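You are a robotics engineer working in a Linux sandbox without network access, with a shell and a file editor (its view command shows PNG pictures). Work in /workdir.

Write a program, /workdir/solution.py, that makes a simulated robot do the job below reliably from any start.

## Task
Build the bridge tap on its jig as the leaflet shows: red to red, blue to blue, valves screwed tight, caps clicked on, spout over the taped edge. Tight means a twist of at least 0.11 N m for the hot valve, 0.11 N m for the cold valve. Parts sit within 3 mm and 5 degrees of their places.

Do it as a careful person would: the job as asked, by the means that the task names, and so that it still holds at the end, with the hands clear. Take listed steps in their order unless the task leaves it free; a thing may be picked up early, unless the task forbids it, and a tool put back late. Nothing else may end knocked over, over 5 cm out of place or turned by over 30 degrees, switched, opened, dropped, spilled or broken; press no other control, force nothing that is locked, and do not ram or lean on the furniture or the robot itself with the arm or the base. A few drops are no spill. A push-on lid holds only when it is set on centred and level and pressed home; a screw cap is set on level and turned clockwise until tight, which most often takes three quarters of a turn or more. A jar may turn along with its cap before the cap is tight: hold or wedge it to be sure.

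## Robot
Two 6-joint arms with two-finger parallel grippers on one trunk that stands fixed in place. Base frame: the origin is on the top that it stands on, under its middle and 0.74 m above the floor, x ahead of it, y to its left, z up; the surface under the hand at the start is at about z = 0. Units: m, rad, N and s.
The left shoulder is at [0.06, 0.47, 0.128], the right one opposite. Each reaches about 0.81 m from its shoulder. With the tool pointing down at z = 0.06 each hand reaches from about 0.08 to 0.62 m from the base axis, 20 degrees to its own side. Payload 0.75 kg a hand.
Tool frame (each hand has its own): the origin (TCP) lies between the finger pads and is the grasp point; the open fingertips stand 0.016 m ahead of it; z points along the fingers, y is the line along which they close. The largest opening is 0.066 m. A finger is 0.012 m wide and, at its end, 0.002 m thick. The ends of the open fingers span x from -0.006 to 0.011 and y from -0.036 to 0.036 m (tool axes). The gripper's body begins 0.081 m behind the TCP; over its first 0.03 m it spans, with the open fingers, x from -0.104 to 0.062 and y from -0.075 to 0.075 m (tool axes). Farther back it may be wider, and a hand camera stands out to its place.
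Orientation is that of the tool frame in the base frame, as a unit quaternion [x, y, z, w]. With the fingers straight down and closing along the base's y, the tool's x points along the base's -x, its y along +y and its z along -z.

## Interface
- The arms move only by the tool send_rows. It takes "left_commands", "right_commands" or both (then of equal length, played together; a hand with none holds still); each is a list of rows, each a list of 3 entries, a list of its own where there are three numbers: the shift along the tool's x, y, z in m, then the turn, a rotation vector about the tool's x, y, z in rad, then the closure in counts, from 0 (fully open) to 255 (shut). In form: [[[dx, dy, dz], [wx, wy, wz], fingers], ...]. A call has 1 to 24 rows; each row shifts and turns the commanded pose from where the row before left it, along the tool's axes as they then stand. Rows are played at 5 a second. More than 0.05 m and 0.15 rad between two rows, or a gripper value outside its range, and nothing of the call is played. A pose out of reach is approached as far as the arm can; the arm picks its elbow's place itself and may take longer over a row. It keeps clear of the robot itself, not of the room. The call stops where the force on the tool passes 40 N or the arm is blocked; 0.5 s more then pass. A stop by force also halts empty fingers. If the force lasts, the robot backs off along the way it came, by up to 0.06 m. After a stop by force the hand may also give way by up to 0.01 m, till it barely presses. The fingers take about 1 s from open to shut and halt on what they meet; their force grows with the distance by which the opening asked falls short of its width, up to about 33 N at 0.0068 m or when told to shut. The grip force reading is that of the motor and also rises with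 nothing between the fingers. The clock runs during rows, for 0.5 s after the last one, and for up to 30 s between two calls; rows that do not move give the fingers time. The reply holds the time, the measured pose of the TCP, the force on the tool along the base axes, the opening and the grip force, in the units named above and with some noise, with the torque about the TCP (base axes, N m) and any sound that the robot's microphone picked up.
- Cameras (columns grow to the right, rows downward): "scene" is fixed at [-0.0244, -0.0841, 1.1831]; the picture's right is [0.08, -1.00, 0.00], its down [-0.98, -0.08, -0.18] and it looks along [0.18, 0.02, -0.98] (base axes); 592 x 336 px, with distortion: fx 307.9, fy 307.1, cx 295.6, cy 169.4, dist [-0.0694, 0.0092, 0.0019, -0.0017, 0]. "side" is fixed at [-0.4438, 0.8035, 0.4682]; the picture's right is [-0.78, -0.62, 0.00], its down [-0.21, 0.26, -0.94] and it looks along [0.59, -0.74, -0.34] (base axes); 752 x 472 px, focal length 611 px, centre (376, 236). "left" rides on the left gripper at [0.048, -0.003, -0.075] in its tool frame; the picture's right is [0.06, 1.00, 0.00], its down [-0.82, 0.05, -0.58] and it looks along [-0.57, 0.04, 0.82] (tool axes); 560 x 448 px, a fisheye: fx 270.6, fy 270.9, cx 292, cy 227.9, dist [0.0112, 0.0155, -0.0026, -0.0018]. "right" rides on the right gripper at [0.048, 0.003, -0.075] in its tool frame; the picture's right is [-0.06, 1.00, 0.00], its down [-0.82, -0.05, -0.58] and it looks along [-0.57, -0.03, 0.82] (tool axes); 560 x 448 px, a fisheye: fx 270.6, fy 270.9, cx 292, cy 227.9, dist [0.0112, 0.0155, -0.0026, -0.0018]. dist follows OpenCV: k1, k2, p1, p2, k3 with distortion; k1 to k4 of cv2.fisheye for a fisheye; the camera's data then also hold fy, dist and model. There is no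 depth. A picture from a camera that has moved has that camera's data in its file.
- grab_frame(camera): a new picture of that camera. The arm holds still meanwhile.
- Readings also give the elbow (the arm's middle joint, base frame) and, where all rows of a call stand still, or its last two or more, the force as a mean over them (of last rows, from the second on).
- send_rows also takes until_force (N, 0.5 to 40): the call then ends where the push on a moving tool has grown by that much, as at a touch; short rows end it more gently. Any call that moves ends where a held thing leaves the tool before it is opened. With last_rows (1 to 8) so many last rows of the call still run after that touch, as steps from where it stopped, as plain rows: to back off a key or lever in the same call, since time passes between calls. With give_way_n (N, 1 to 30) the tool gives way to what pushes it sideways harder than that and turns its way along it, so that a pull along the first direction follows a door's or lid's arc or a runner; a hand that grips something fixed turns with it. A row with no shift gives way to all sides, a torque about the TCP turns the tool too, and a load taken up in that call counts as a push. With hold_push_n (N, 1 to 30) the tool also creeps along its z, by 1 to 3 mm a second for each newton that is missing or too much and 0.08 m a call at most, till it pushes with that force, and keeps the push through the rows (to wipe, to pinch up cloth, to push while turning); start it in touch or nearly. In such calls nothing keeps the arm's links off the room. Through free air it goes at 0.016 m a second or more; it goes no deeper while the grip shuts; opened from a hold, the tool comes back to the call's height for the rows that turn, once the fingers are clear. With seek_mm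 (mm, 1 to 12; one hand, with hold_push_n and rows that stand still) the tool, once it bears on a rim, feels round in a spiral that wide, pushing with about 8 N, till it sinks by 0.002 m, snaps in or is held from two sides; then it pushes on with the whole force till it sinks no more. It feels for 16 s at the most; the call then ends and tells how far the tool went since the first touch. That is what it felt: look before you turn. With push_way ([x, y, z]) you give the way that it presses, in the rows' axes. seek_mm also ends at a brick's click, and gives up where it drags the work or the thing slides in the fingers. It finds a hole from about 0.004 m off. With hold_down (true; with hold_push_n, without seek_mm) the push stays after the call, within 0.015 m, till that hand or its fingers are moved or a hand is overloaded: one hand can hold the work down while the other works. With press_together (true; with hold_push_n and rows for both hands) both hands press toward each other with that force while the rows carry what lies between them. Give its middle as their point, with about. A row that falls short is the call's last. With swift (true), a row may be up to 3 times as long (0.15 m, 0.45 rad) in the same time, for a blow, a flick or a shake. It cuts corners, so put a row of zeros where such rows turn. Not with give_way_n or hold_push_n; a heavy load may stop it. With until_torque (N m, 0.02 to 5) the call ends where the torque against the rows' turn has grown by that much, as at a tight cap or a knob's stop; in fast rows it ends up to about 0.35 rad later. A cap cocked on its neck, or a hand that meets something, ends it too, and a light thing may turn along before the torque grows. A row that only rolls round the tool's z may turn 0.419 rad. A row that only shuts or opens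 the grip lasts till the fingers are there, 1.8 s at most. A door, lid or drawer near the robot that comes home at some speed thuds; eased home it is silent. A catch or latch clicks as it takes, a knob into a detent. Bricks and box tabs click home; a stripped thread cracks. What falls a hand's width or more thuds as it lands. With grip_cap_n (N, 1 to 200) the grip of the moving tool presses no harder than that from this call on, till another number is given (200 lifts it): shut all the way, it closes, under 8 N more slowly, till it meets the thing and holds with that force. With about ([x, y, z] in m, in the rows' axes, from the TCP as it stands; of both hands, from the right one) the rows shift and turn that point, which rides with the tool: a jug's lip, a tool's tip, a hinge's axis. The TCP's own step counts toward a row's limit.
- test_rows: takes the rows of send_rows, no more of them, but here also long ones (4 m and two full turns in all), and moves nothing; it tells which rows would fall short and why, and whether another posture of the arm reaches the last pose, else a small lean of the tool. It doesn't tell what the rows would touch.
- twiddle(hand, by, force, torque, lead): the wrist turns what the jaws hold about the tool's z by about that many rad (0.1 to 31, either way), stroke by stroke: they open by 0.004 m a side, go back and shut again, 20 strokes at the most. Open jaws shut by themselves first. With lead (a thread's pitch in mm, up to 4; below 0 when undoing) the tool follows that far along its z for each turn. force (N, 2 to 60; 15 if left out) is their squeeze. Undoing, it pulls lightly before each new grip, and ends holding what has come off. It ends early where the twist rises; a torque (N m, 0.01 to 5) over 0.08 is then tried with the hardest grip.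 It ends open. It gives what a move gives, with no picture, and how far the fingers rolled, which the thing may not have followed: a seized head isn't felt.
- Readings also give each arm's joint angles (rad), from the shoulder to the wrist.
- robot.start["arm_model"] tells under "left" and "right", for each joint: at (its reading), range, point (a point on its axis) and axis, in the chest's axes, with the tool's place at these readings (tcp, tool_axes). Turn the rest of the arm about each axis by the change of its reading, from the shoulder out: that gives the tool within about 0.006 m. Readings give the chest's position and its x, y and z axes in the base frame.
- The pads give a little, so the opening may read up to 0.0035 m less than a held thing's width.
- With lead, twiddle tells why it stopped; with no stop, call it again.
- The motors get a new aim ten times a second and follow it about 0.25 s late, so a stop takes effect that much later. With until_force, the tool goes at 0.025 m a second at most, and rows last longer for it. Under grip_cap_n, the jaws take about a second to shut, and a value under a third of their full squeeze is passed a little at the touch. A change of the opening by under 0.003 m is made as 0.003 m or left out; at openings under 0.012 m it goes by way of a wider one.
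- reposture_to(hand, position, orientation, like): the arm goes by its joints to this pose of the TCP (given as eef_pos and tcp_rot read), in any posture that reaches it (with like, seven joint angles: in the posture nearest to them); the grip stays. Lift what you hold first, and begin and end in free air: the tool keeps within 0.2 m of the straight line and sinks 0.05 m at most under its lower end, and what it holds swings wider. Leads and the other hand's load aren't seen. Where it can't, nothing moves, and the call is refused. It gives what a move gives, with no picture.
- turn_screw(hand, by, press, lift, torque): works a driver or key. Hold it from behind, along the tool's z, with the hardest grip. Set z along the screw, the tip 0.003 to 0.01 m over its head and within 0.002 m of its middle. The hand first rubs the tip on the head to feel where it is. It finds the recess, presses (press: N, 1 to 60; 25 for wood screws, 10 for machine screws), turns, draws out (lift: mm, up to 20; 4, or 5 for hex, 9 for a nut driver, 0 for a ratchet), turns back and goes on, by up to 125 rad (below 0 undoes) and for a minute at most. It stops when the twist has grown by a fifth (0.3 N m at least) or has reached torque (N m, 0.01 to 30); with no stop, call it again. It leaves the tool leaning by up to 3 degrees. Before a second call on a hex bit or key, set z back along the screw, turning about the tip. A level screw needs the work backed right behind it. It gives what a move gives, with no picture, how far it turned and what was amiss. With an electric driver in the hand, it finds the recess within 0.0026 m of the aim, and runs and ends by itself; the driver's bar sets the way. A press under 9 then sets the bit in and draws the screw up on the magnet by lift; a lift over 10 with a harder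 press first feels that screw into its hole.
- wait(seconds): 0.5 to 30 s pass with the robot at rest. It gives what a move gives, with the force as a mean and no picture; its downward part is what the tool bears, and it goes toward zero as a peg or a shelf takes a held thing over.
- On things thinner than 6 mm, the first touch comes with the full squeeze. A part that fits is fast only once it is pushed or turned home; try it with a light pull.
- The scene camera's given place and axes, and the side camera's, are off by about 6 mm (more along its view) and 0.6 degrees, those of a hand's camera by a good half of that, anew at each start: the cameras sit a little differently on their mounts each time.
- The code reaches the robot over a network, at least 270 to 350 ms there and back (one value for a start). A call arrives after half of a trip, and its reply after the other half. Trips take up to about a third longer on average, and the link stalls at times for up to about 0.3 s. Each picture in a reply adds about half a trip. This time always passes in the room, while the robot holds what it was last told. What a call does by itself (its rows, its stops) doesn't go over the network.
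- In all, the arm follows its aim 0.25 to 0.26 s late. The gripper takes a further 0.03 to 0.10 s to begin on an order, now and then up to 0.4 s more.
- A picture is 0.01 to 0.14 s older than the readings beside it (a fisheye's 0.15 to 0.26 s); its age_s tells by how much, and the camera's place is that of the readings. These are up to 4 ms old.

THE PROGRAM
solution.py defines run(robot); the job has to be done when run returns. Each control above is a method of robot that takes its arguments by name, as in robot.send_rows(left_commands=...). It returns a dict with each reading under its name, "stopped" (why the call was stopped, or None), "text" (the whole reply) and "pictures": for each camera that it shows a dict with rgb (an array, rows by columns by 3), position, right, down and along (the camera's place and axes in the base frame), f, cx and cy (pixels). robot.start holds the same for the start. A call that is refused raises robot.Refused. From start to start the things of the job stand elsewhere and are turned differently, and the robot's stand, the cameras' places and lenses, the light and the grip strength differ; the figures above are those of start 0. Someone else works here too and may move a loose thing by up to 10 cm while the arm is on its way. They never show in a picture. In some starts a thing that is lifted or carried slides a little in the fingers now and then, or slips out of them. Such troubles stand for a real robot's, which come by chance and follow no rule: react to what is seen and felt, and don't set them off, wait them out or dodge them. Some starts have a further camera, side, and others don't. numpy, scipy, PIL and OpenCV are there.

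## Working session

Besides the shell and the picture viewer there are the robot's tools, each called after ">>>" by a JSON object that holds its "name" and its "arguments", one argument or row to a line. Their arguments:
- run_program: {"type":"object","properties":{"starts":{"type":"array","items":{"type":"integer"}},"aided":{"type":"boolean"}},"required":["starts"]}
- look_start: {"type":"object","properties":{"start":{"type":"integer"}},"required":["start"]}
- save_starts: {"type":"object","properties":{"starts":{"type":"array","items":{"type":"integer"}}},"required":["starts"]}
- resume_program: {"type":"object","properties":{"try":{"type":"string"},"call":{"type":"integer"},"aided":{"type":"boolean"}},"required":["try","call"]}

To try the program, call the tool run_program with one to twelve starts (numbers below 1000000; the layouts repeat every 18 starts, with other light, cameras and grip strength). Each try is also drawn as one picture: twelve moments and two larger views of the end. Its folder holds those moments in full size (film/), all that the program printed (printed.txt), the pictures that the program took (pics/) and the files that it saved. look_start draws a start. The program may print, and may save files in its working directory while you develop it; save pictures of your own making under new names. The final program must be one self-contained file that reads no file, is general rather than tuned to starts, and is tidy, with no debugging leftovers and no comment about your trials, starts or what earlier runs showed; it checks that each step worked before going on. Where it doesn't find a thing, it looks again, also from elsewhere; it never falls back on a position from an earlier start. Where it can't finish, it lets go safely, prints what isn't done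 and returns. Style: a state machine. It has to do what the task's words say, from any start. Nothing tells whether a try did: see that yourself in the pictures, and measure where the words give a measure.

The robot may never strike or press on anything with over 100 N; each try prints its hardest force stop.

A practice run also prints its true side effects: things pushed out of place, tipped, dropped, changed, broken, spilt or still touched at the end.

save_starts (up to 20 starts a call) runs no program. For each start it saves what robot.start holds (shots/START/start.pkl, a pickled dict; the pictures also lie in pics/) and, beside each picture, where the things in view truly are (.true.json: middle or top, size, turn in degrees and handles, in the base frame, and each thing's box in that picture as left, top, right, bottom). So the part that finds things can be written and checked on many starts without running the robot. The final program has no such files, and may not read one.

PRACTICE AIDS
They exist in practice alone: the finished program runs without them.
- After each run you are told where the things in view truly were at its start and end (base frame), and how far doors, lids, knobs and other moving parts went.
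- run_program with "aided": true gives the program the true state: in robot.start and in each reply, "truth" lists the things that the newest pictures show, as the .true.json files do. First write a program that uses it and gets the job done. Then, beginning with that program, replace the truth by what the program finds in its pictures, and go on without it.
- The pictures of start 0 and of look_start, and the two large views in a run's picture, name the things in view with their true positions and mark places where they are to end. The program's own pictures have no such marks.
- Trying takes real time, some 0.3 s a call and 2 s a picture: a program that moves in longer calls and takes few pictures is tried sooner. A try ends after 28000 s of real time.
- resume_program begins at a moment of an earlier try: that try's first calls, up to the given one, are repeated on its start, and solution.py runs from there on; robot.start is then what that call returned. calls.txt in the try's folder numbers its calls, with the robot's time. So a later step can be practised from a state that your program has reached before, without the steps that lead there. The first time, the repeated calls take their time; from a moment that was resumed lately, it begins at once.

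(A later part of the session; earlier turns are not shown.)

```bash
cd /workdir; wc -l src/*.py; ls dev; cat src/j_find.py
```

```text
   109 src/a_geometry.py
   152 src/b_shapes.py
   173 src/c_parts.py
   197 src/d_vision.py
   121 src/e_arm.py
   275 src/f_hand.py
    71 src/g_calibration.py
    59 src/h_sight.py
   154 src/i_grasp.py
   151 src/j_find.py
   591 src/k_job.py
  2053 total
aided.py
base0.py
calib.pkl
calls.py
d1.py
d10.py
d11.py
d12.py
d13.py
d2.py
d3.py
d4.py
d5.py
d6.py
d7.py
d8.py
d9.py
devlog.py
exp1.py
exp2.py
exp3.py
exp4.py
exp5.py
exp6.py
exp_common.py
fake.py
l.txt
lib.py
mk.sh
mkexp.py
mkres.py
r.txt
refit.py
scenes.pkl
show.py
sub.py
surveys.pkl
surveys.py
t1.py
t10.py
t11.py
t12.py
t13.py
t14.py
t15.py
t16.py
t17.py
t18.py
t19.py
t2.py
t20.py
t21.py
t22.py
t23.py
t3.py
t4.py
t5.py
t6.py
t7.py
t8.py
t9.py
t_cal.py
t_cal2.py
t_cal3.py
t_fing.py
t_fing2.py
t_fric.py
t_jig.py
truthy.py
util.py


# ---------------------------------------------------------------- finding things whose place is not known

DOUBTFUL, LIKELY, SURE = 0.5, 0.62, 0.8
BRASS_TINT = 0.1
TABLE_SPOTS = grid((-0.06, 0.66), (-0.56, 0.56), 0.02)


def scan(view, shape, poses, middle, reach, screens=()):
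    """Slides a shape over its level from each pose (base frame), by up to the reach; gives scores with poses, best first."""
    back, eye, hits = inverse(view.pose), view.pose[:3, 3], []
    for pose in poses:
        old = apply(pose, middle) - eye
        for score, swung in slide_shape(view, shape, back @ pose, reach * view.focal[0] / length(old), 1, screens):
            new = apply(view.pose @ swung, middle) - eye
            hits.append((score, frame(new * old[2] / new[2] - old) @ pose))
    return sorted(hits, key=lambda hit: -hit[0])


def find_furniture(view, shape, middle, spots, yaws):
    """The pose of a large thing that stands on the table, and how well it fits."""
    poses = [frame(spot) @ about_z(yaw * DEG) for spot in spots for yaw in yaws]
    near = [pose @ about_z(yaw * DEG) for _, pose in scan(view, shape, poses, middle, 0.09)[:8] for yaw in (-4, -2, 0, 2, 4)]
    fits = [fit_shape(view, shape, inverse(view.pose) @ pose, spread([20, 20, 10], [0.7, 0.7, 4]))
            for _, pose in scan(view, shape, near, middle, 0.025)[:6]]
    fit = max(fits, key=lambda fit: fit.score * min(fit.count / 100, 1))
    pose = view.pose @ fit.pose
    return shift(*pose[:2, 3]) @ about_z(heading(pose)), fit.score


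FURNITURE = {
    "jig": (JIG, 0.03 * UP, grid((0.15, 0.45), (-0.3, 0.3), 0.15), range(-16, 17, 8), JIG_PIECES),
    "parts board": (PARTS_BOARD.joined(SPOUT.shape, SPOUT_ON_BOARD), 0.03 * UP, grid((0.2, 0.5), (-0.45, 0.45), 0.15),
                    range(0, 360, 9), PARTS_BOARD_PIECES),
    "leaflet": (LEAFLET, apply(LEAFLET_LEAN, 0.15 * UP), grid((0.4, 0.55), (-0.3, 0.3), 0.15), range(-12, 13, 6), LEAFLET_PIECES)}
CLEAR_WAY = turn((0, -8 * DEG, 0)) @ UP
VIEW_TURNS = np.array([tool_pose((0, 0, 0), yaw * DEG, tilt * DEG) for yaw in range(0, 360, 20) for tilt in range(-30, 51, 10)])


def in_the_open(room, points, eyes, without):
    """Whether nothing of the room stands between each point and the eye."""
    shares = np.linspace(0.15, 1, 26)[:, None] ** 2
    line = points[..., None, :] + shares * (eyes - points)[..., None, :]
    return room.gaps(np.dstack([line, np.zeros(line.shape[:2])]), without, 0.01) > 0


def viewpoints(hand, point, distance, slant, without):
    """Tool poses from which the camera sees a point past the fingers, at about that slant from above, with their prices."""
    poses = np.vstack([VIEW_TURNS] * 3)
    ways = poses[:, :3, :3] @ CLEAR_WAY
    scales = np.repeat([1.0, 0.82, 1.2], len(VIEW_TURNS))
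    eyes = point - distance * scales[:, None] * ways
    poses[:, :3, 3] = eyes - poses[:, :3, :3] @ hand.mount[:3, 3]
    joints = hand.joints_for(poses)
    good = np.nonzero(joint_margin(joints) > 0.06)[0]
    gaps = hand.gaps(joints[good], FULL_OPENING)
    prices = (4 * np.square(np.arccos(-ways[good, 2]) - slant) + 0.5 * (scales[good] != 1) + 3 * np.exp(-gaps / 0.012)
              + 0.8 * np.linalg.norm((joints[good] - hand.joints) * JOINT_SWEEP, axis=1)
              + 3 * ~in_the_open(hand.room, point, eyes[good], without))
    return [(price, hand, poses[i]) for price, i, gap in zip(prices, good, gaps) if gap > 0.012]


def shown(view, room, spots, without):
    """Which spots a picture shows well enough to find a part there."""
    eye = view.pose[:3, 3]
    ways = spots - eye
    clear = (np.linalg.norm(ways, axis=1) < 0.43) & (unit(ways)[:, 2] < -0.6)
    for offset in grid((-0.02, 0.02), (-0.02, 0.02), 0.04):
        clear &= view.shows(spots + offset)
    clear[clear] = in_the_open(room, spots[clear] + 0.01 * UP, eye, without)
    return clear


def busy_spots(view, spots, height):
    """Those spots over which the picture has the most edges at that height, no two of them close together."""
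    pixels = view.pixels_of(spots + height * UP)
    levels = view.sample(cv2.blur(view.sharp, (21, 21)), pixels[None])[0] * view.sees(pixels)
    chosen = []
    for i in np.argsort(-levels)[:np.count_nonzero(levels > 0.15)]:
        if all(length(pixels[i] - pixels[k]) > 26 for k in chosen):
            chosen.append(i)
    return spots[chosen]


def clutter_round(view, shape, pose):
    """The share of sharp pixels in a band round a shape's outline: a part that was taken for a smaller one has many."""
    outside = np.ones(view.sharp.shape, np.uint8)
    cv2.fillConvexPoly(outside, cv2.convexHull(np.rint(Contour(view, shape, pose).pixels).astype(np.int32)), 0)
    distance = cv2.distanceTransform(outside, cv2.DIST_L2, 3)
    return float(view.sharp[(distance > 3) & (distance < 8)].mean())


def band_contrast(view, pose):
    """Above 0 where the body has its red and its blue band at the ends where this pose has them."""
    return view.tint(apply(pose, BODY.mark)) - view.tint(apply(pose @ about_z(np.pi), BODY.mark))


def appraise(view, part, stray):
    """A part fitted anew, with its colour, and with a merit of about 1 where it is plain to see."""
    kind = part.kind
    pose, fit = sight_resting(view, part, stray)
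    if fit.count < 20:
        return Part(kind, pose, None, 0.0)
    merit, colour = fit.score / kind.clarity - 0.7 * clutter_round(view, kind.shape, fit.pose) - 0.1 * kind.toppled(pose), None
    if kind is BODY:
        contrast = band_contrast(view, pose)
        merit, pose = merit + 2 * min(abs(contrast), 0.15) - 0.2, pose @ about_z(np.pi * (contrast < 0))
    elif kind.mark is not None:
        tint = view.tint(apply(pose, kind.mark)) - BRASS_TINT * (kind is VALVE)
        merit, colour = merit * min(abs(tint) / 0.12, 1), "red" if tint > 0 else "blue"
    return Part(kind, pose, colour, merit)


def find_parts(view, spots, kinds, toppled):
    """The parts that a picture seems to show on these spots, the surest first; toppled ones too, if asked for."""
    found = []
    for kind, stance in ((kind, stance) for kind in kinds for stance in kind.stances if toppled or not kind.toppled(stance)):
        hits = []
        for spot in busy_spots(view, spots, apply(stance, kind.middle)[2]) if len(spots) else ():
            size = view.pixel_size(spot)
            poses = [frame(spot) @ about_z(yaw) @ stance for yaw in kind.headings(stance, max(3 * size, 0.003))]
            hits += scan(view, kind.shape, poses, kind.middle, 24 * size, view.screens)[:2]
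        for score, pose in sorted(hits, key=lambda hit: -hit[0])[:10]:
            part = Part(kind, pose)
            if score > 0.6 * kind.clarity and np.linalg.norm((spots - part.middle)[:, :2], axis=1).min() < 0.03:
                found.append(appraise(view, part, 2 * view.pixel_size(part.middle) / MM))
    best = []
    for part in sorted(found, key=lambda part: -part.merit):
        if part.merit > DOUBTFUL and not any(map(part.clashes, best)):
            best.append(part)
    return best


def find_standing_spout(view, board, any_way):
    """The spout on the peg of its board, turned as it is handed out or else any way that fits."""
    peg = frame((board @ SPOUT_ON_BOARD)[:3, 3])
    poses = [peg @ about_z(yaw * DEG) @ inverse(peg) @ board @ SPOUT_ON_BOARD for yaw in range(0, 360, 10)]
    return max((appraise(view, Part(SPOUT, pose), 3) for pose in poses), key=lambda part: part.merit) if any_way \
        else Part(SPOUT, poses[0])


def resting_spots(hands, levels):
    """Spots that a hand can reach on those levels of the table and the boards."""
    spots = np.vstack([TABLE_SPOTS + level * UP for level in levels])
    reach = np.min([np.linalg.norm((spots - hand.linkage.shoulder)[:, :2], axis=1) for hand in hands], axis=0)
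    room = hands[0].room
    loose = ["table", *(owner for owner in room.things if isinstance(owner, Part))]
    below, low, high = (room.gaps(np.column_stack([spots + height * UP, np.zeros(len(spots))])[:, None], loose)
                        for height in (-0.002, 0.01, 0.05))
    return spots[(reach < 0.68) & (np.minimum(low, high) > 0.004) & ((below < 0) | (spots[:, 2] == 0))]
```

```bash
cd /workdir; head -c 29000 src/k_job.py
```

```text
# ---------------------------------------------------------------- the job, as a state machine

JIG_VIEWS = [(-0.03, 0.12, 0.26, -60, 10, 0), (0.02, 0.17, 0.25, -60, 10, -65), (-0.08, 0.06, 0.25, -60, 15, -100),
             (-0.05, 0.0, 0.2, -20, 35, 0), (0.03, 0.03, 0.2, -70, 40, -10), (0.0, 0.07, 0.2, -100, 30, 20),
             (0.02, 0.12, 0.25, -70, 0, 50), (-0.1, 0.15, 0.25, -50, -5, 0)]
HOVER = 0.025
THREAD = 6 * np.pi
STROKE = 5 * np.pi / 3
TIGHT = 0.26
WRENCH_OPENING = 0.036
ROUGH, LEVEL, FINE = (1.0, 3.0, 2.0, 3.0), (1.0, 0.8, 2.0, 3.0), (0.4, 2.0, 1.0, 1.5)
PATIENCE = 7
PROBES = [(0, 0), (0, 0), (1, 0), (-1, 0), (0, 1), (0, -1)]
PARKING = [(0.28, 0.52, 0.3), (0.2, 0.68, 0.3)]


class Job:
    """Each state is a method that does one thing, checks it and gives the next state."""

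    def __init__(self, robot):
        self.robot, self.room = robot, Room()
        self.room.put("table", TABLE_PIECES)
        self.room.put("fixtures", FIXED_PIECES)
        self.hands = [Hand(robot, side, self.room) for side in ("left", "right")]
        for hand in self.hands:
            self.room.put(hand, FOOT_PIECES, frame(hand.linkage.shoulder))
        self.steps, self.parts, self.furniture = leaflet_steps(), [], {}
        self.hand, self.step, self.scene_error = self.hands[0], self.steps[0], np.eye(4)
        self.jig = self.move = self.held = self.seat = self.aim = self.unseen = self.lost = None
        self.probes, self.second_look, self.second_try = [], False, False

    def run(self, state=None):
        state = state or self.overview
        while state:
            try:
                state = state()
            except Trouble as trouble:
                state = self.recover if self.count(trouble) else self.give_up

    def count(self, trouble):
        print(f"{self.step.name}: {trouble}")
        self.step.troubles += 1
        return self.step.troubles < PATIENCE

    # ---- what is known

    @property
    def part(self):
        return self.step.part

    def place(self, part, pose):
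        part.pose = pose
        self.room.put(part, part.kind.pieces, pose)

    def remember(self, part, sure):
        part.sure = sure
        self.parts.append(part)
        self.place(part, part.pose)
        return part

    def forget(self, part):
        self.parts.remove(part)
        self.room.drop(part)

    def seated(self):
        return [step.part for step in self.steps if step.done]

    def loose(self, step):
        """The loose parts that would surely do for a step, the plainest first, and how many such steps are left."""
        wanted = (step.kind, step.colour)
        parts = [part for part in self.parts if (part.kind, part.colour) == wanted and part.sure and part not in self.seated()]
        return (sorted(parts, key=lambda part: -part.merit),
                sum((other.kind, other.colour) == wanted and not other.done for other in self.steps))

    def missing(self):
        """The kinds of which too few parts are known."""
        short = [step.kind for step, (parts, count) in zip(self.steps, map(self.loose, self.steps)) if len(parts) < count]
        return list(dict.fromkeys(short))

    def take_stock(self, sightings, level):
        """Notes each sighting unless a plainer one speaks against it; it is sure if its merit is over the level."""
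        for part in sorted(sightings, key=lambda part: -part.merit):
            rivals = list(filter(part.clashes, self.parts))
            free = self.room.gaps(np.append(part.middle, 0)[None, None], ["table", *self.parts])[0] > 0
            if free and all(rival.merit < part.merit and rival not in self.seated() for rival in rivals):
                for rival in rivals:
                    self.forget(rival)
                self.remember(part, part.merit > level or any(rival.sure and rival.kind is part.kind for rival in rivals))

    def hosts(self):
        return ["jig"] + [part for part in self.seated() if part.kind is BODY or over(part.pose, self.jig @ self.step.seat)]

    def assembly(self):
        shape = JIG
        for part in self.seated():
            shape = shape.joined(part.kind.shape, inverse(self.jig) @ part.pose)
        return shape

    # ---- moving the hands

    def park(self, hand, place=PARKING[0]):
        goal = tool_pose(np.array(place) * [1, np.sign(hand.linkage.shoulder[1]), 1], 0)
        if length(hand.pose[:3, 3] - goal[:3, 3]) > 0.03:
            hand.travel(goal, rest=0)

    def use(self, hand):
        for other in self.hands:
            if other is not hand:
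                self.park(other)
        self.hand = hand
        return hand

    def look_at(self, point, distance, slant=0.0, without=()):
        """Brings a hand's camera to where it sees a point; after a trouble the choice of the place varies."""
        chance = np.random.default_rng(self.step.troubles)
        choices = [(price + 0.4 * (hand is not self.hand) + min(self.step.troubles, 1) * chance.random(), hand, pose)
                   for each in self.hands for price, hand, pose in viewpoints(each, point, distance, slant, ["table", *without])]
        for _, hand, pose in sorted(choices, key=lambda choice: choice[0])[:6]:
            if self.use(hand).way_to(pose):
                if hand.closure:
                    hand.set_opening(FULL_OPENING)
                hand.travel(pose)
                return True
        return False

    def look_at_part(self, part, slant, without=()):
        return self.look_at(part.middle, 0.145 + 1.4 * part.kind.span, slant, [part, *without])

    # ---- states: getting to know the table

    def overview(self):
        """Finds the large things in the picture from above, with both arms out of the way."""
        for hand in self.hands:
            self.park(hand, PARKING[self.step.troubles % 2])
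        view = View(self.robot.grab_frame(camera="scene")["pictures"]["scene"])
        view.pose = self.scene_error @ view.told
        for name in FURNITURE if self.jig is None else ["parts board"]:
            shape, middle, spots, yaws, pieces = FURNITURE[name]
            pose, score = find_furniture(view, shape, middle, spots, yaws)
            if score > 0.55:
                self.furniture[name] = pose
                self.room.put(name, pieces, pose)
        if len(self.furniture) < len(FURNITURE):
            raise Trouble("the jig, the parts board or the leaflet is not to be seen")
        if SPOUT in self.missing():
            self.take_stock([find_standing_spout(view, self.furniture["parts board"], self.lost is not None)],
                            np.inf if self.lost else -np.inf)
        large = [kind for kind in (BODY, SPOUT) if kind in self.missing()]
        self.take_stock(find_parts(view, TABLE_SPOTS, large, self.lost is not None)[:3], np.inf)
        return self.calibrate if self.jig is None else self.start_search()

    def calibrate(self):
        calibration = Calibration(self.hands, self.furniture["jig"])
        for hand in self.hands:
            self.use(hand)
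            side = np.sign(hand.linkage.shoulder[1])
            for x, y, z, yaw, tilt, roll in JIG_VIEWS:
                pose = tool_pose(apply(calibration.jig, (x, side * y, z)), side * yaw * DEG, tilt * DEG, side * roll * DEG)
                if hand.way_to(pose):
                    hand.travel(pose)
                    view = hand.look()
                    if len(calibration.mounts[hand]) < 2:
                        calibration.add_fingers(hand, view)
                    calibration.add_jig(hand, view, JIG)
        if min(map(len, calibration.sightings.values())) < 4:
            raise Trouble("the hands' cameras do not find the jig")
        self.jig = calibration.jig
        self.scene_error = self.jig @ inverse(self.furniture["jig"])
        for name, pose in self.furniture.items():
            self.furniture[name] = self.scene_error @ pose
            self.room.put(name, FURNITURE[name][-1], self.furniture[name])
        for part in self.parts:
            self.place(part, self.scene_error @ part.pose)
        return self.start_search()

    def start_search(self):
        """While parts are unknown, the hands keep as high over the table as a small part stands."""
        self.unseen = resting_spots(self.hands, (0, BOARD_TOP, PARTS_BOARD_TOP) if self.lost else (0,))
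        self.room.put("table", TABLE_PIECES, shift(z=0.025))
        return self.search

    def hunches(self):
        return sorted((part for part in self.parts if not part.sure and part.kind in self.missing()), key=lambda part: -part.merit)

    def search(self):
        """Looks at one more stretch of the table, near where a part was lost first, till all the parts are known."""
        spots, lost = self.unseen, self.lost
        if any(lost or not len(spots) or part.kind is BODY for part in self.hunches()):
            return self.examine
        if not self.missing() or not len(spots):
            return self.choose
        apart = np.linalg.norm(spots[:, None] - spots, axis=2)
        worth = np.exp(-np.linalg.norm((spots - lost.middle)[:, :2], axis=1) / 0.08) if lost else np.ones(len(spots))
        best = (np.exp(-(apart / 0.13) ** 4) @ worth).argmax()
        left = apart[best] > 0.03
        if self.look_at(spots[best] + 0.01 * UP, 0.3):
            view = self.hand.look()
            clear = shown(view, self.room, spots, ["table"])
            kinds = self.missing() if lost else list(dict.fromkeys(SMALL_KINDS + self.missing()))
            self.take_stock(find_parts(view, spots[clear], kinds, lost is not None), np.inf if lost else SURE)
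            left &= ~clear
        self.unseen = spots[left]
        return self.search

    def examine(self):
        """Takes a close look at a doubtful sighting; what shows there replaces it."""
        part = self.hunches()[0]
        seen = self.look_at_part(part, 30 * DEG)
        self.forget(part)
        if seen:
            view, sightings = self.hand.look(), []
            if part.kind in SMALL_KINDS:
                level = apply(part.pose, part.kind.balls[:, :3])[:, 2].min()
                spots = grid((-0.02, 0.02), (-0.02, 0.02), 0.02) + [*part.middle[:2], level * (level > 0.012)]
                sightings = find_parts(view, spots, SMALL_KINDS, self.lost is not None)
            self.take_stock([each for each in (appraise(view, part, 12), *sightings) if each.merit > LIKELY], LIKELY)
        return self.search

    # ---- states: fetching a part

    def choose(self):
        self.room.put("table", TABLE_PIECES)
        left = [step for step in self.steps if not step.done]
        if not left:
            return self.finish
        self.step, lost, self.lost = left[0], self.lost, None
        parts, count = self.loose(self.step)
        self.step.part = max(parts[:count], key=lambda part: part.pose[1, 3], default=None)
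        if self.part is None:
            if lost and over(lost.pose, self.jig @ self.step.seat, 0.025):
                self.step.part = self.remember(lost, True)
            raise Trouble("the part is not to be seen")
        return self.plan

    def plan(self):
        self.step.moves += 1
        if self.step.moves > 2 * PATIENCE:
            raise Trouble("the part gets no nearer to its place")
        self.move = plan_move(self.hands, self.part, self.jig @ self.step.seat, self.step.entry, self.hosts())
        return self.approach

    def approach(self):
        """Goes to stand off the part and measures it from there."""
        hand, part = self.use(self.move.hand), self.part
        hand.set_opening(self.move.opening)
        hand.travel(part.pose @ self.move.grip @ shift(z=-STAND_OFF))
        view = hand.look()
        pose, fit = sight_resting(view, part)
        if fit.score < 0.68 * part.kind.clarity:
            raise Trouble("the part is not where it was")
        if part.kind is BODY and band_contrast(view, pose) < -0.1:
            pose = pose @ about_z(np.pi)
        if part.colour and {"red": 1, "blue": -1}[part.colour] * view.tint(apply(pose, part.kind.mark)) < -0.15:
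            raise Trouble("the part has the other colour")
        moved = np.linalg.norm(apply(pose, part.kind.balls[:, :3]) - apply(part.pose, part.kind.balls[:, :3]), axis=1).max()
        self.place(part, pose)
        return self.grasp if moved < 0.016 else self.plan

    def grasp(self):
        hand, part = self.hand, self.part
        goal = part.pose @ self.move.grip
        hand.glide(goal @ shift(z=-0.021), 0.01)
        hand.settle(goal @ shift(z=-0.021), PINCH, ROUGH, 2)
        hand.glide(shift(z=0.001) @ goal, 0.007)
        if length(hand.settle(goal, PINCH, LEVEL, 5)) > 0.005:
            raise Trouble("the fingers do not get round the part")
        self.held = inverse(hand.pose) @ part.pose
        self.held[1, 3] -= apply(self.held, UP * self.move.pinch.height)[1]
        hand.set_opening(0)
        self.check_grip()
        self.room.drop(part)
        self.hold(self.held)
        self.lift(0.042)
        self.check_grip()
        self.second_try = False
        return self.bring if self.move.final else self.set_down

    def lift(self, rise):
        """Raises the held part by so much, or till it is clear of what takes it if it is over its seat."""
        pose, seat = self.hand.pose @ self.held, self.jig @ self.step.seat
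        self.hand.back_off(max(seat[2, 3] + self.step.entry + HOVER - pose[2, 3], 0.002) if over(pose, seat) else rise, UP)

    def gripping(self):
        return self.hand.closure == 255 and -5 * MM < self.hand.opening - self.move.pinch.width < 3.5 * MM

    def check_grip(self):
        if not self.gripping():
            raise Trouble("the part is not between the fingers")

    def hold(self, held):
        balls = self.part.kind.balls
        self.held, self.hand.load = held, [np.column_stack([apply(held, balls[:, :3]), balls[:, 3]])]

    def look_at_held(self):
        self.check_grip()
        view = self.hand.look()
        held, fit = sight_held(view, self.hand, self.part.kind, self.held, [(self.assembly(), inverse(view.pose) @ self.jig)])
        if fit.score < 0.55 * self.part.kind.clarity:
            raise Trouble("the part has shifted in the fingers")
        self.hold(held)
        return view

    def goal_tool(self, goal):
        """The tool's pose that has the held part at a goal, turned as planned as far as the part's symmetry allows."""
        spin, period = spin_of(self.move.goal_grip @ self.held), self.part.kind.symmetry
        return goal @ about_z(np.round(spin / period) * period if period else spin) @ inverse(self.held)

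    def set_down(self):
        """Sets the part down on a free spot, to take it anew from there."""
        hand, part, toppled = self.hand, self.part, self.part.kind.toppled(self.part.pose)
        hand.travel(shift(z=0.03) @ self.goal_tool(self.move.goal))
        self.look_at_held()
        goal = self.goal_tool(self.move.goal)
        hand.glide(shift(z=0.008) @ goal, 0.01)
        hand.settle(goal, PINCH, (4.0, 0.8, 2.0, 5.0), 4)
        self.let_go()
        self.place(part, self.move.goal @ about_z(spin_of(inverse(self.move.goal) @ part.pose)))
        return self.doubt() if toppled else self.plan

    def let_go(self):
        hand = self.hand
        self.place(self.part, hand.pose @ self.held)
        hand.load = []
        hand.set_opening(self.move.goal_opening)
        hand.back_off(STAND_OFF)

    # ---- states: putting a part on

    def bring(self):
        hand, step = self.hand, self.step
        hand.travel(shift(z=step.entry + HOVER) @ self.goal_tool(self.jig @ step.seat))
        self.probes, hand.sounds = list(PROBES), []
        return self.align

    def align(self):
        hand, step = self.hand, self.step
        view = self.look_at_held()
        screens = [(step.kind.shape, inverse(hand.mount) @ self.held)]
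        self.seat = sight_assembly(view, self.assembly(), self.jig, self.jig @ step.seat, screens)[0] @ step.seat
        x, y = self.probes.pop(0)
        ahead = unit((hand.pose[:3, 0] + hand.pose[:3, 2]) * [1, 1, 0])
        self.aim = frame(MM * (x * ahead + y * np.cross(UP, ahead))) @ self.goal_tool(self.seat)
        hand.glide(shift(z=step.entry + 0.007) @ self.aim, 0.008)
        hand.settle(shift(z=step.entry + 0.004) @ self.aim, self.held[:3, 3], FINE, 6)
        return self.enter

    def height(self):
        """How far the held part's foot is above its seat."""
        return (self.hand.pose @ self.held)[2, 3] - self.seat[2, 3]

    def entered(self):
        return self.height() < self.step.entry - 0.0035

    def enter(self):
        hand, step = self.hand, self.step
        for depth in (0.007, 0.006):
            hand.settle(shift(z=step.entry - depth) @ self.aim, self.held[:3, 3], FINE, 1)
            if self.entered():
                break
        else:
            if step.kind is not CAP:
                hand.press(8, seek_mm=3)
        self.look_at_held()
        upright = angle_between((hand.pose @ self.held)[:3, 2], UP) < 5 * DEG or self.height() < step.entry - 0.009
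        return self.insert if self.entered() and upright or self.clicked() else self.withdraw

    def withdraw(self):
        self.check_grip()
        self.hand.back_off(max(self.step.entry + HOVER - self.height(), 0.002), UP)
        if not self.probes:
            raise Trouble("the part does not go on")
        return self.align

    def insert(self):
        hand, step = self.hand, self.step
        self.aim, stride = self.goal_tool(self.seat), 0.009
        while self.height() > step.rest + 0.005:
            before = self.height()
            hand.glide(shift(z=max(before - stride, step.rest + 0.001)) @ self.aim, 0.006)
            stride = 0.016
            if self.height() > before - 0.002:
                break
        for force in (12, 21, 29) if step.kind is CAP else (5, 12):
            if self.clicked():
                break
            hand.press(force)
            if step.kind is not CAP and self.height() < step.rest + 0.002:
                break
        if force > 5:
            hand.relax()
        self.look_at_held()
        if self.height() > max(step.rest + 0.0035, min(step.entry - 0.012, 0.012)) and not self.clicked():
            return self.withdraw
        if step.kind in (HANDLE, SPOUT):
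            hand.settle(shift(z=self.height()) @ self.goal_tool(self.seat), self.held[:3, 3], (1.0, 2.0, 2.0, 0.7), 2)
        self.let_go()
        step.fast = self.clicked()
        return self.revisit if step.kind is SPOUT else self.check

    def clicked(self):
        return self.step.kind is CAP and any("snap" in sound or "click" in sound for sound in self.hand.sounds)

    def click(self):
        """Presses a cap home with the shut fingers."""
        top = apply(self.jig @ self.step.seat, UP * CAP.height)
        hand, goal, way_out = plan_descent(self.hands, top + 0.022 * UP, 0)
        self.use(hand).set_opening(0)
        hand.travel(way_out @ goal)
        goal = frame(self.drift(self.jig @ self.step.seat) - goal[:3, :3] @ (PINCH * [1, 0, 0])) @ goal
        hand.glide(shift(z=0.004) @ goal, 0.012)
        hand.settle(goal, PINCH, LEVEL, 3)
        hand.sounds = []
        for force in (6, 20, 30, 30):
            if not self.clicked():
                hand.press(force)
        self.step.fast = self.clicked()
        hand.glide(shift(z=0.006) @ goal, 0.012, rest=0)
        hand.glide(way_out @ goal, 0.012)
        hand.set_opening(WRENCH_OPENING)
        if not self.step.fast:
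            raise Trouble("the cap does not click")
        return self.check

    def drift(self, seat):
        """How far a seat lies, as seen from here, from where it is taken to be."""
        view = self.hand.look()
        screens = [(self.part.kind.shape, inverse(view.pose) @ self.part.pose)]
        jig = sight_assembly(view, self.assembly(), self.jig, seat, screens)[0]
        return (jig @ inverse(self.jig) @ seat - seat)[:3, 3]

    def screw(self):
        seat = self.jig @ self.step.seat
        place = apply(seat, (0, 0, 0.035))
        hand, goal, way_out = plan_descent(self.hands, place, WRENCH_OPENING)
        self.use(hand).set_opening(WRENCH_OPENING)
        hand.travel(way_out @ goal)
        goal = frame(self.drift(seat)) @ goal
        hand.glide(shift(z=0.006) @ goal, 0.012)

        def rolled():
            return spin_of(inverse(goal) @ hand.pose)

        turned, start = 0.0, -STROKE / 2
        for _ in range(9):
            hand.roll(start - rolled(), 0.41)
            hand.settle(goal @ about_z(rolled()), (0, 0, 0.012), (0.7, 0.8, 1.0, 20), 4)
            hand.set_opening(0)
            if not 0.016 < hand.opening < 0.024:
                raise Trouble("the fingers do not find the valve's flats")
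            on_flats, before = hand.opening < 0.0195, rolled()
            quick = float(np.clip(THREAD - 2.5 - turned, 0, STROKE / 2 - before))
            stop = hand.roll(quick, 0.41, until_torque=0.08) or hand.roll(STROKE / 2 - before - quick, 0.08, until_torque=0.08)
            turned += rolled() - before
            tight = bool(stop) and on_flats and self.tighten()
            flats = rolled()
            hand.set_opening(WRENCH_OPENING)
            if tight:
                break
            start = -STROKE / 2 + (flats + (not on_flats) * np.pi / 6 + STROKE / 2 + 0.15) % (np.pi / 3) - 0.15
        else:
            raise Trouble("the valve does not come tight")
        self.step.fast = True
        self.place(self.part, seat @ about_z(heading(hand.pose) + np.pi / 2 - heading(seat)))
        hand.roll(-rolled(), 0.41)
        hand.glide(shift(z=0.006) @ goal, 0.012, rest=0)
        hand.glide(way_out @ goal, 0.012)
        return self.check

    def tighten(self):
        """Turns on by small steps; tells whether the twist has risen to well over what counts as tight."""
        hand, twists = self.hand, [0.0]
        for count in range(12):
            hand.roll(0.035, 0.035)
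            twists.append(hand.read("wrist_torque")[2])
            if min(twists[-2:]) > TIGHT - 0.04 and max(twists) > TIGHT + 0.02 or twists[-1] > TIGHT + 0.08:
                return True
            if count > 3 and max(twists[-2:]) < 0.1:
                break
        return False

    def check(self):
        """Measures how the part sits on its seat."""
        step, kind = self.step, self.step.kind
        view, assembly = self.hand.look(), self.assembly()
        seat = self.jig @ step.seat
        seat = seat if kind.symmetry else seat @ about_z(heading(self.part.pose) - heading(seat))
        jig, fit = sight_assembly(view, assembly, self.jig, seat, [(kind.shape, inverse(view.pose) @ seat)])
        there = jig @ inverse(self.jig) @ seat
        pose, fit = sight_seated(view, kind, there, np.arange(0, step.entry + 0.004, 0.007), [(assembly, fit.pose)])
        offset = twist_of(inverse(there) @ pose)
        found, rise, spin = fit.score > 0.6 * kind.clarity, offset[2], wrap(offset[5], kind.symmetry or 2 * np.pi)
        if found:
            self.place(self.part, seat @ shift(z=max(rise, 0) * (rise > 2 * MM)) @ about_z(spin))
            if kind in (VALVE, CAP) and not step.fast and rise < step.rest + 0.004:
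                return self.screw if kind is VALVE else self.click
            if rise < 2 * MM and length(offset[3:5]) < 4.5 * DEG and (kind is not SPOUT or abs(spin) < 3.2 * DEG):
                step.done, self.second_look = True, False
                return self.choose
        self.second_look = not self.second_look
        if self.second_look:
            return self.revisit
        if not found:
            return self.lose()
        step.fast = False
        return self.plan if self.count("the part does not sit right") else self.give_up

    def revisit(self):
        """Gets another view of the seat, with the whole part in it."""
        if not self.look_at_part(Part(self.step.kind, self.jig @ self.step.seat), 40 * DEG, [self.part, *self.hosts()]):
            raise Trouble("no camera gets a view of the seat")
        return self.check

    # ---- states: after a trouble, and at the end

    def doubt(self):
        """Has the part looked at closely, since it may have rolled or tipped."""
        self.lost, self.step.part, self.step.fast = self.part, None, False
        self.lost.sure = False
        return self.start_search()

    def lose(self):
        """Gives the part's place up and has it searched for."""
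        if self.part:
            self.forget(self.part)
        self.lost = self.part or Part(self.step.kind, self.jig, self.step.colour)
        self.step.part, self.step.fast = None, False
        return self.overview if self.step.kind in (BODY, SPOUT) else self.start_search()

    def recover(self):
        """Tries once more with a part that is still held; else frees the hand and finds out where the part is."""
        if self.jig is None:
            return self.overview
        if self.hand.load and self.gripping():
            self.lift(0.02)
            self.second_try = not self.second_try
            return self.put_back if not self.second_try else self.bring if self.move.final else self.set_down
        self.free_hand()
        return self.revisit if self.part and over(self.part.pose, self.jig @ self.step.seat, 0.025) else self.lose()

    def free_hand(self):
        hand = self.hand
        if hand.load:
            self.place(self.part, hand.pose @ self.held)
            hand.load = []
        if hand.closure == 255:
            hand.set_opening(max(self.move.opening, min(hand.opening + 0.012, FULL_OPENING)))
        hand.back_off(STAND_OFF)

    def put_back(self):
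        """Sets the held part down by touch, where it was taken from or else on a free spot."""
        hand, part = self.hand, self.part
        homes = [] if over(part.pose, self.jig @ self.step.seat) else [part.pose]
        spins = np.arange(0, 2 * np.pi - 0.01, part.kind.symmetry or np.pi / 4)
        for spot in homes + free_spots(self.room, part)[:60]:
            for goal in (spot @ about_z(spin) @ inverse(self.held) for spin in spins):
                joints = hand.joints_for(np.array([goal, shift(z=0.045) @ goal]))
                if joint_margin(joints).min() > 0 and hand.gaps(joints, self.move.opening).min() > 0 \
                        and hand.way_to(shift(z=0.045) @ goal):
                    hand.travel(shift(z=0.045) @ goal)
                    hand.glide(shift(z=0.018) @ goal, 0.008)
                    for force in (4, 4):
                        hand.press(force)
                    self.free_hand()
                    self.place(part, spot)
                    return self.doubt()
        raise Trouble("there is no place to set the part down")

    def give_up(self):
        print("Not done: " + ", ".join(step.name for step in self.steps if not step.done))
        try:
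            if self.hand.load and self.gripping():
                self.lift(0.02)
                self.put_back()
            else:
                self.free_hand()
        except Trouble as trouble:
            print(trouble)
        return self.finish

    def finish(self):
        for hand in self.hands:
            try:
                self.park(hand)
            except Trouble as trouble:
                print(trouble)


def run(robot):
    Job(robot).run()
```

```bash
cd /workdir; tail -c +29001 src/k_job.py
```

```text
(no output)
```

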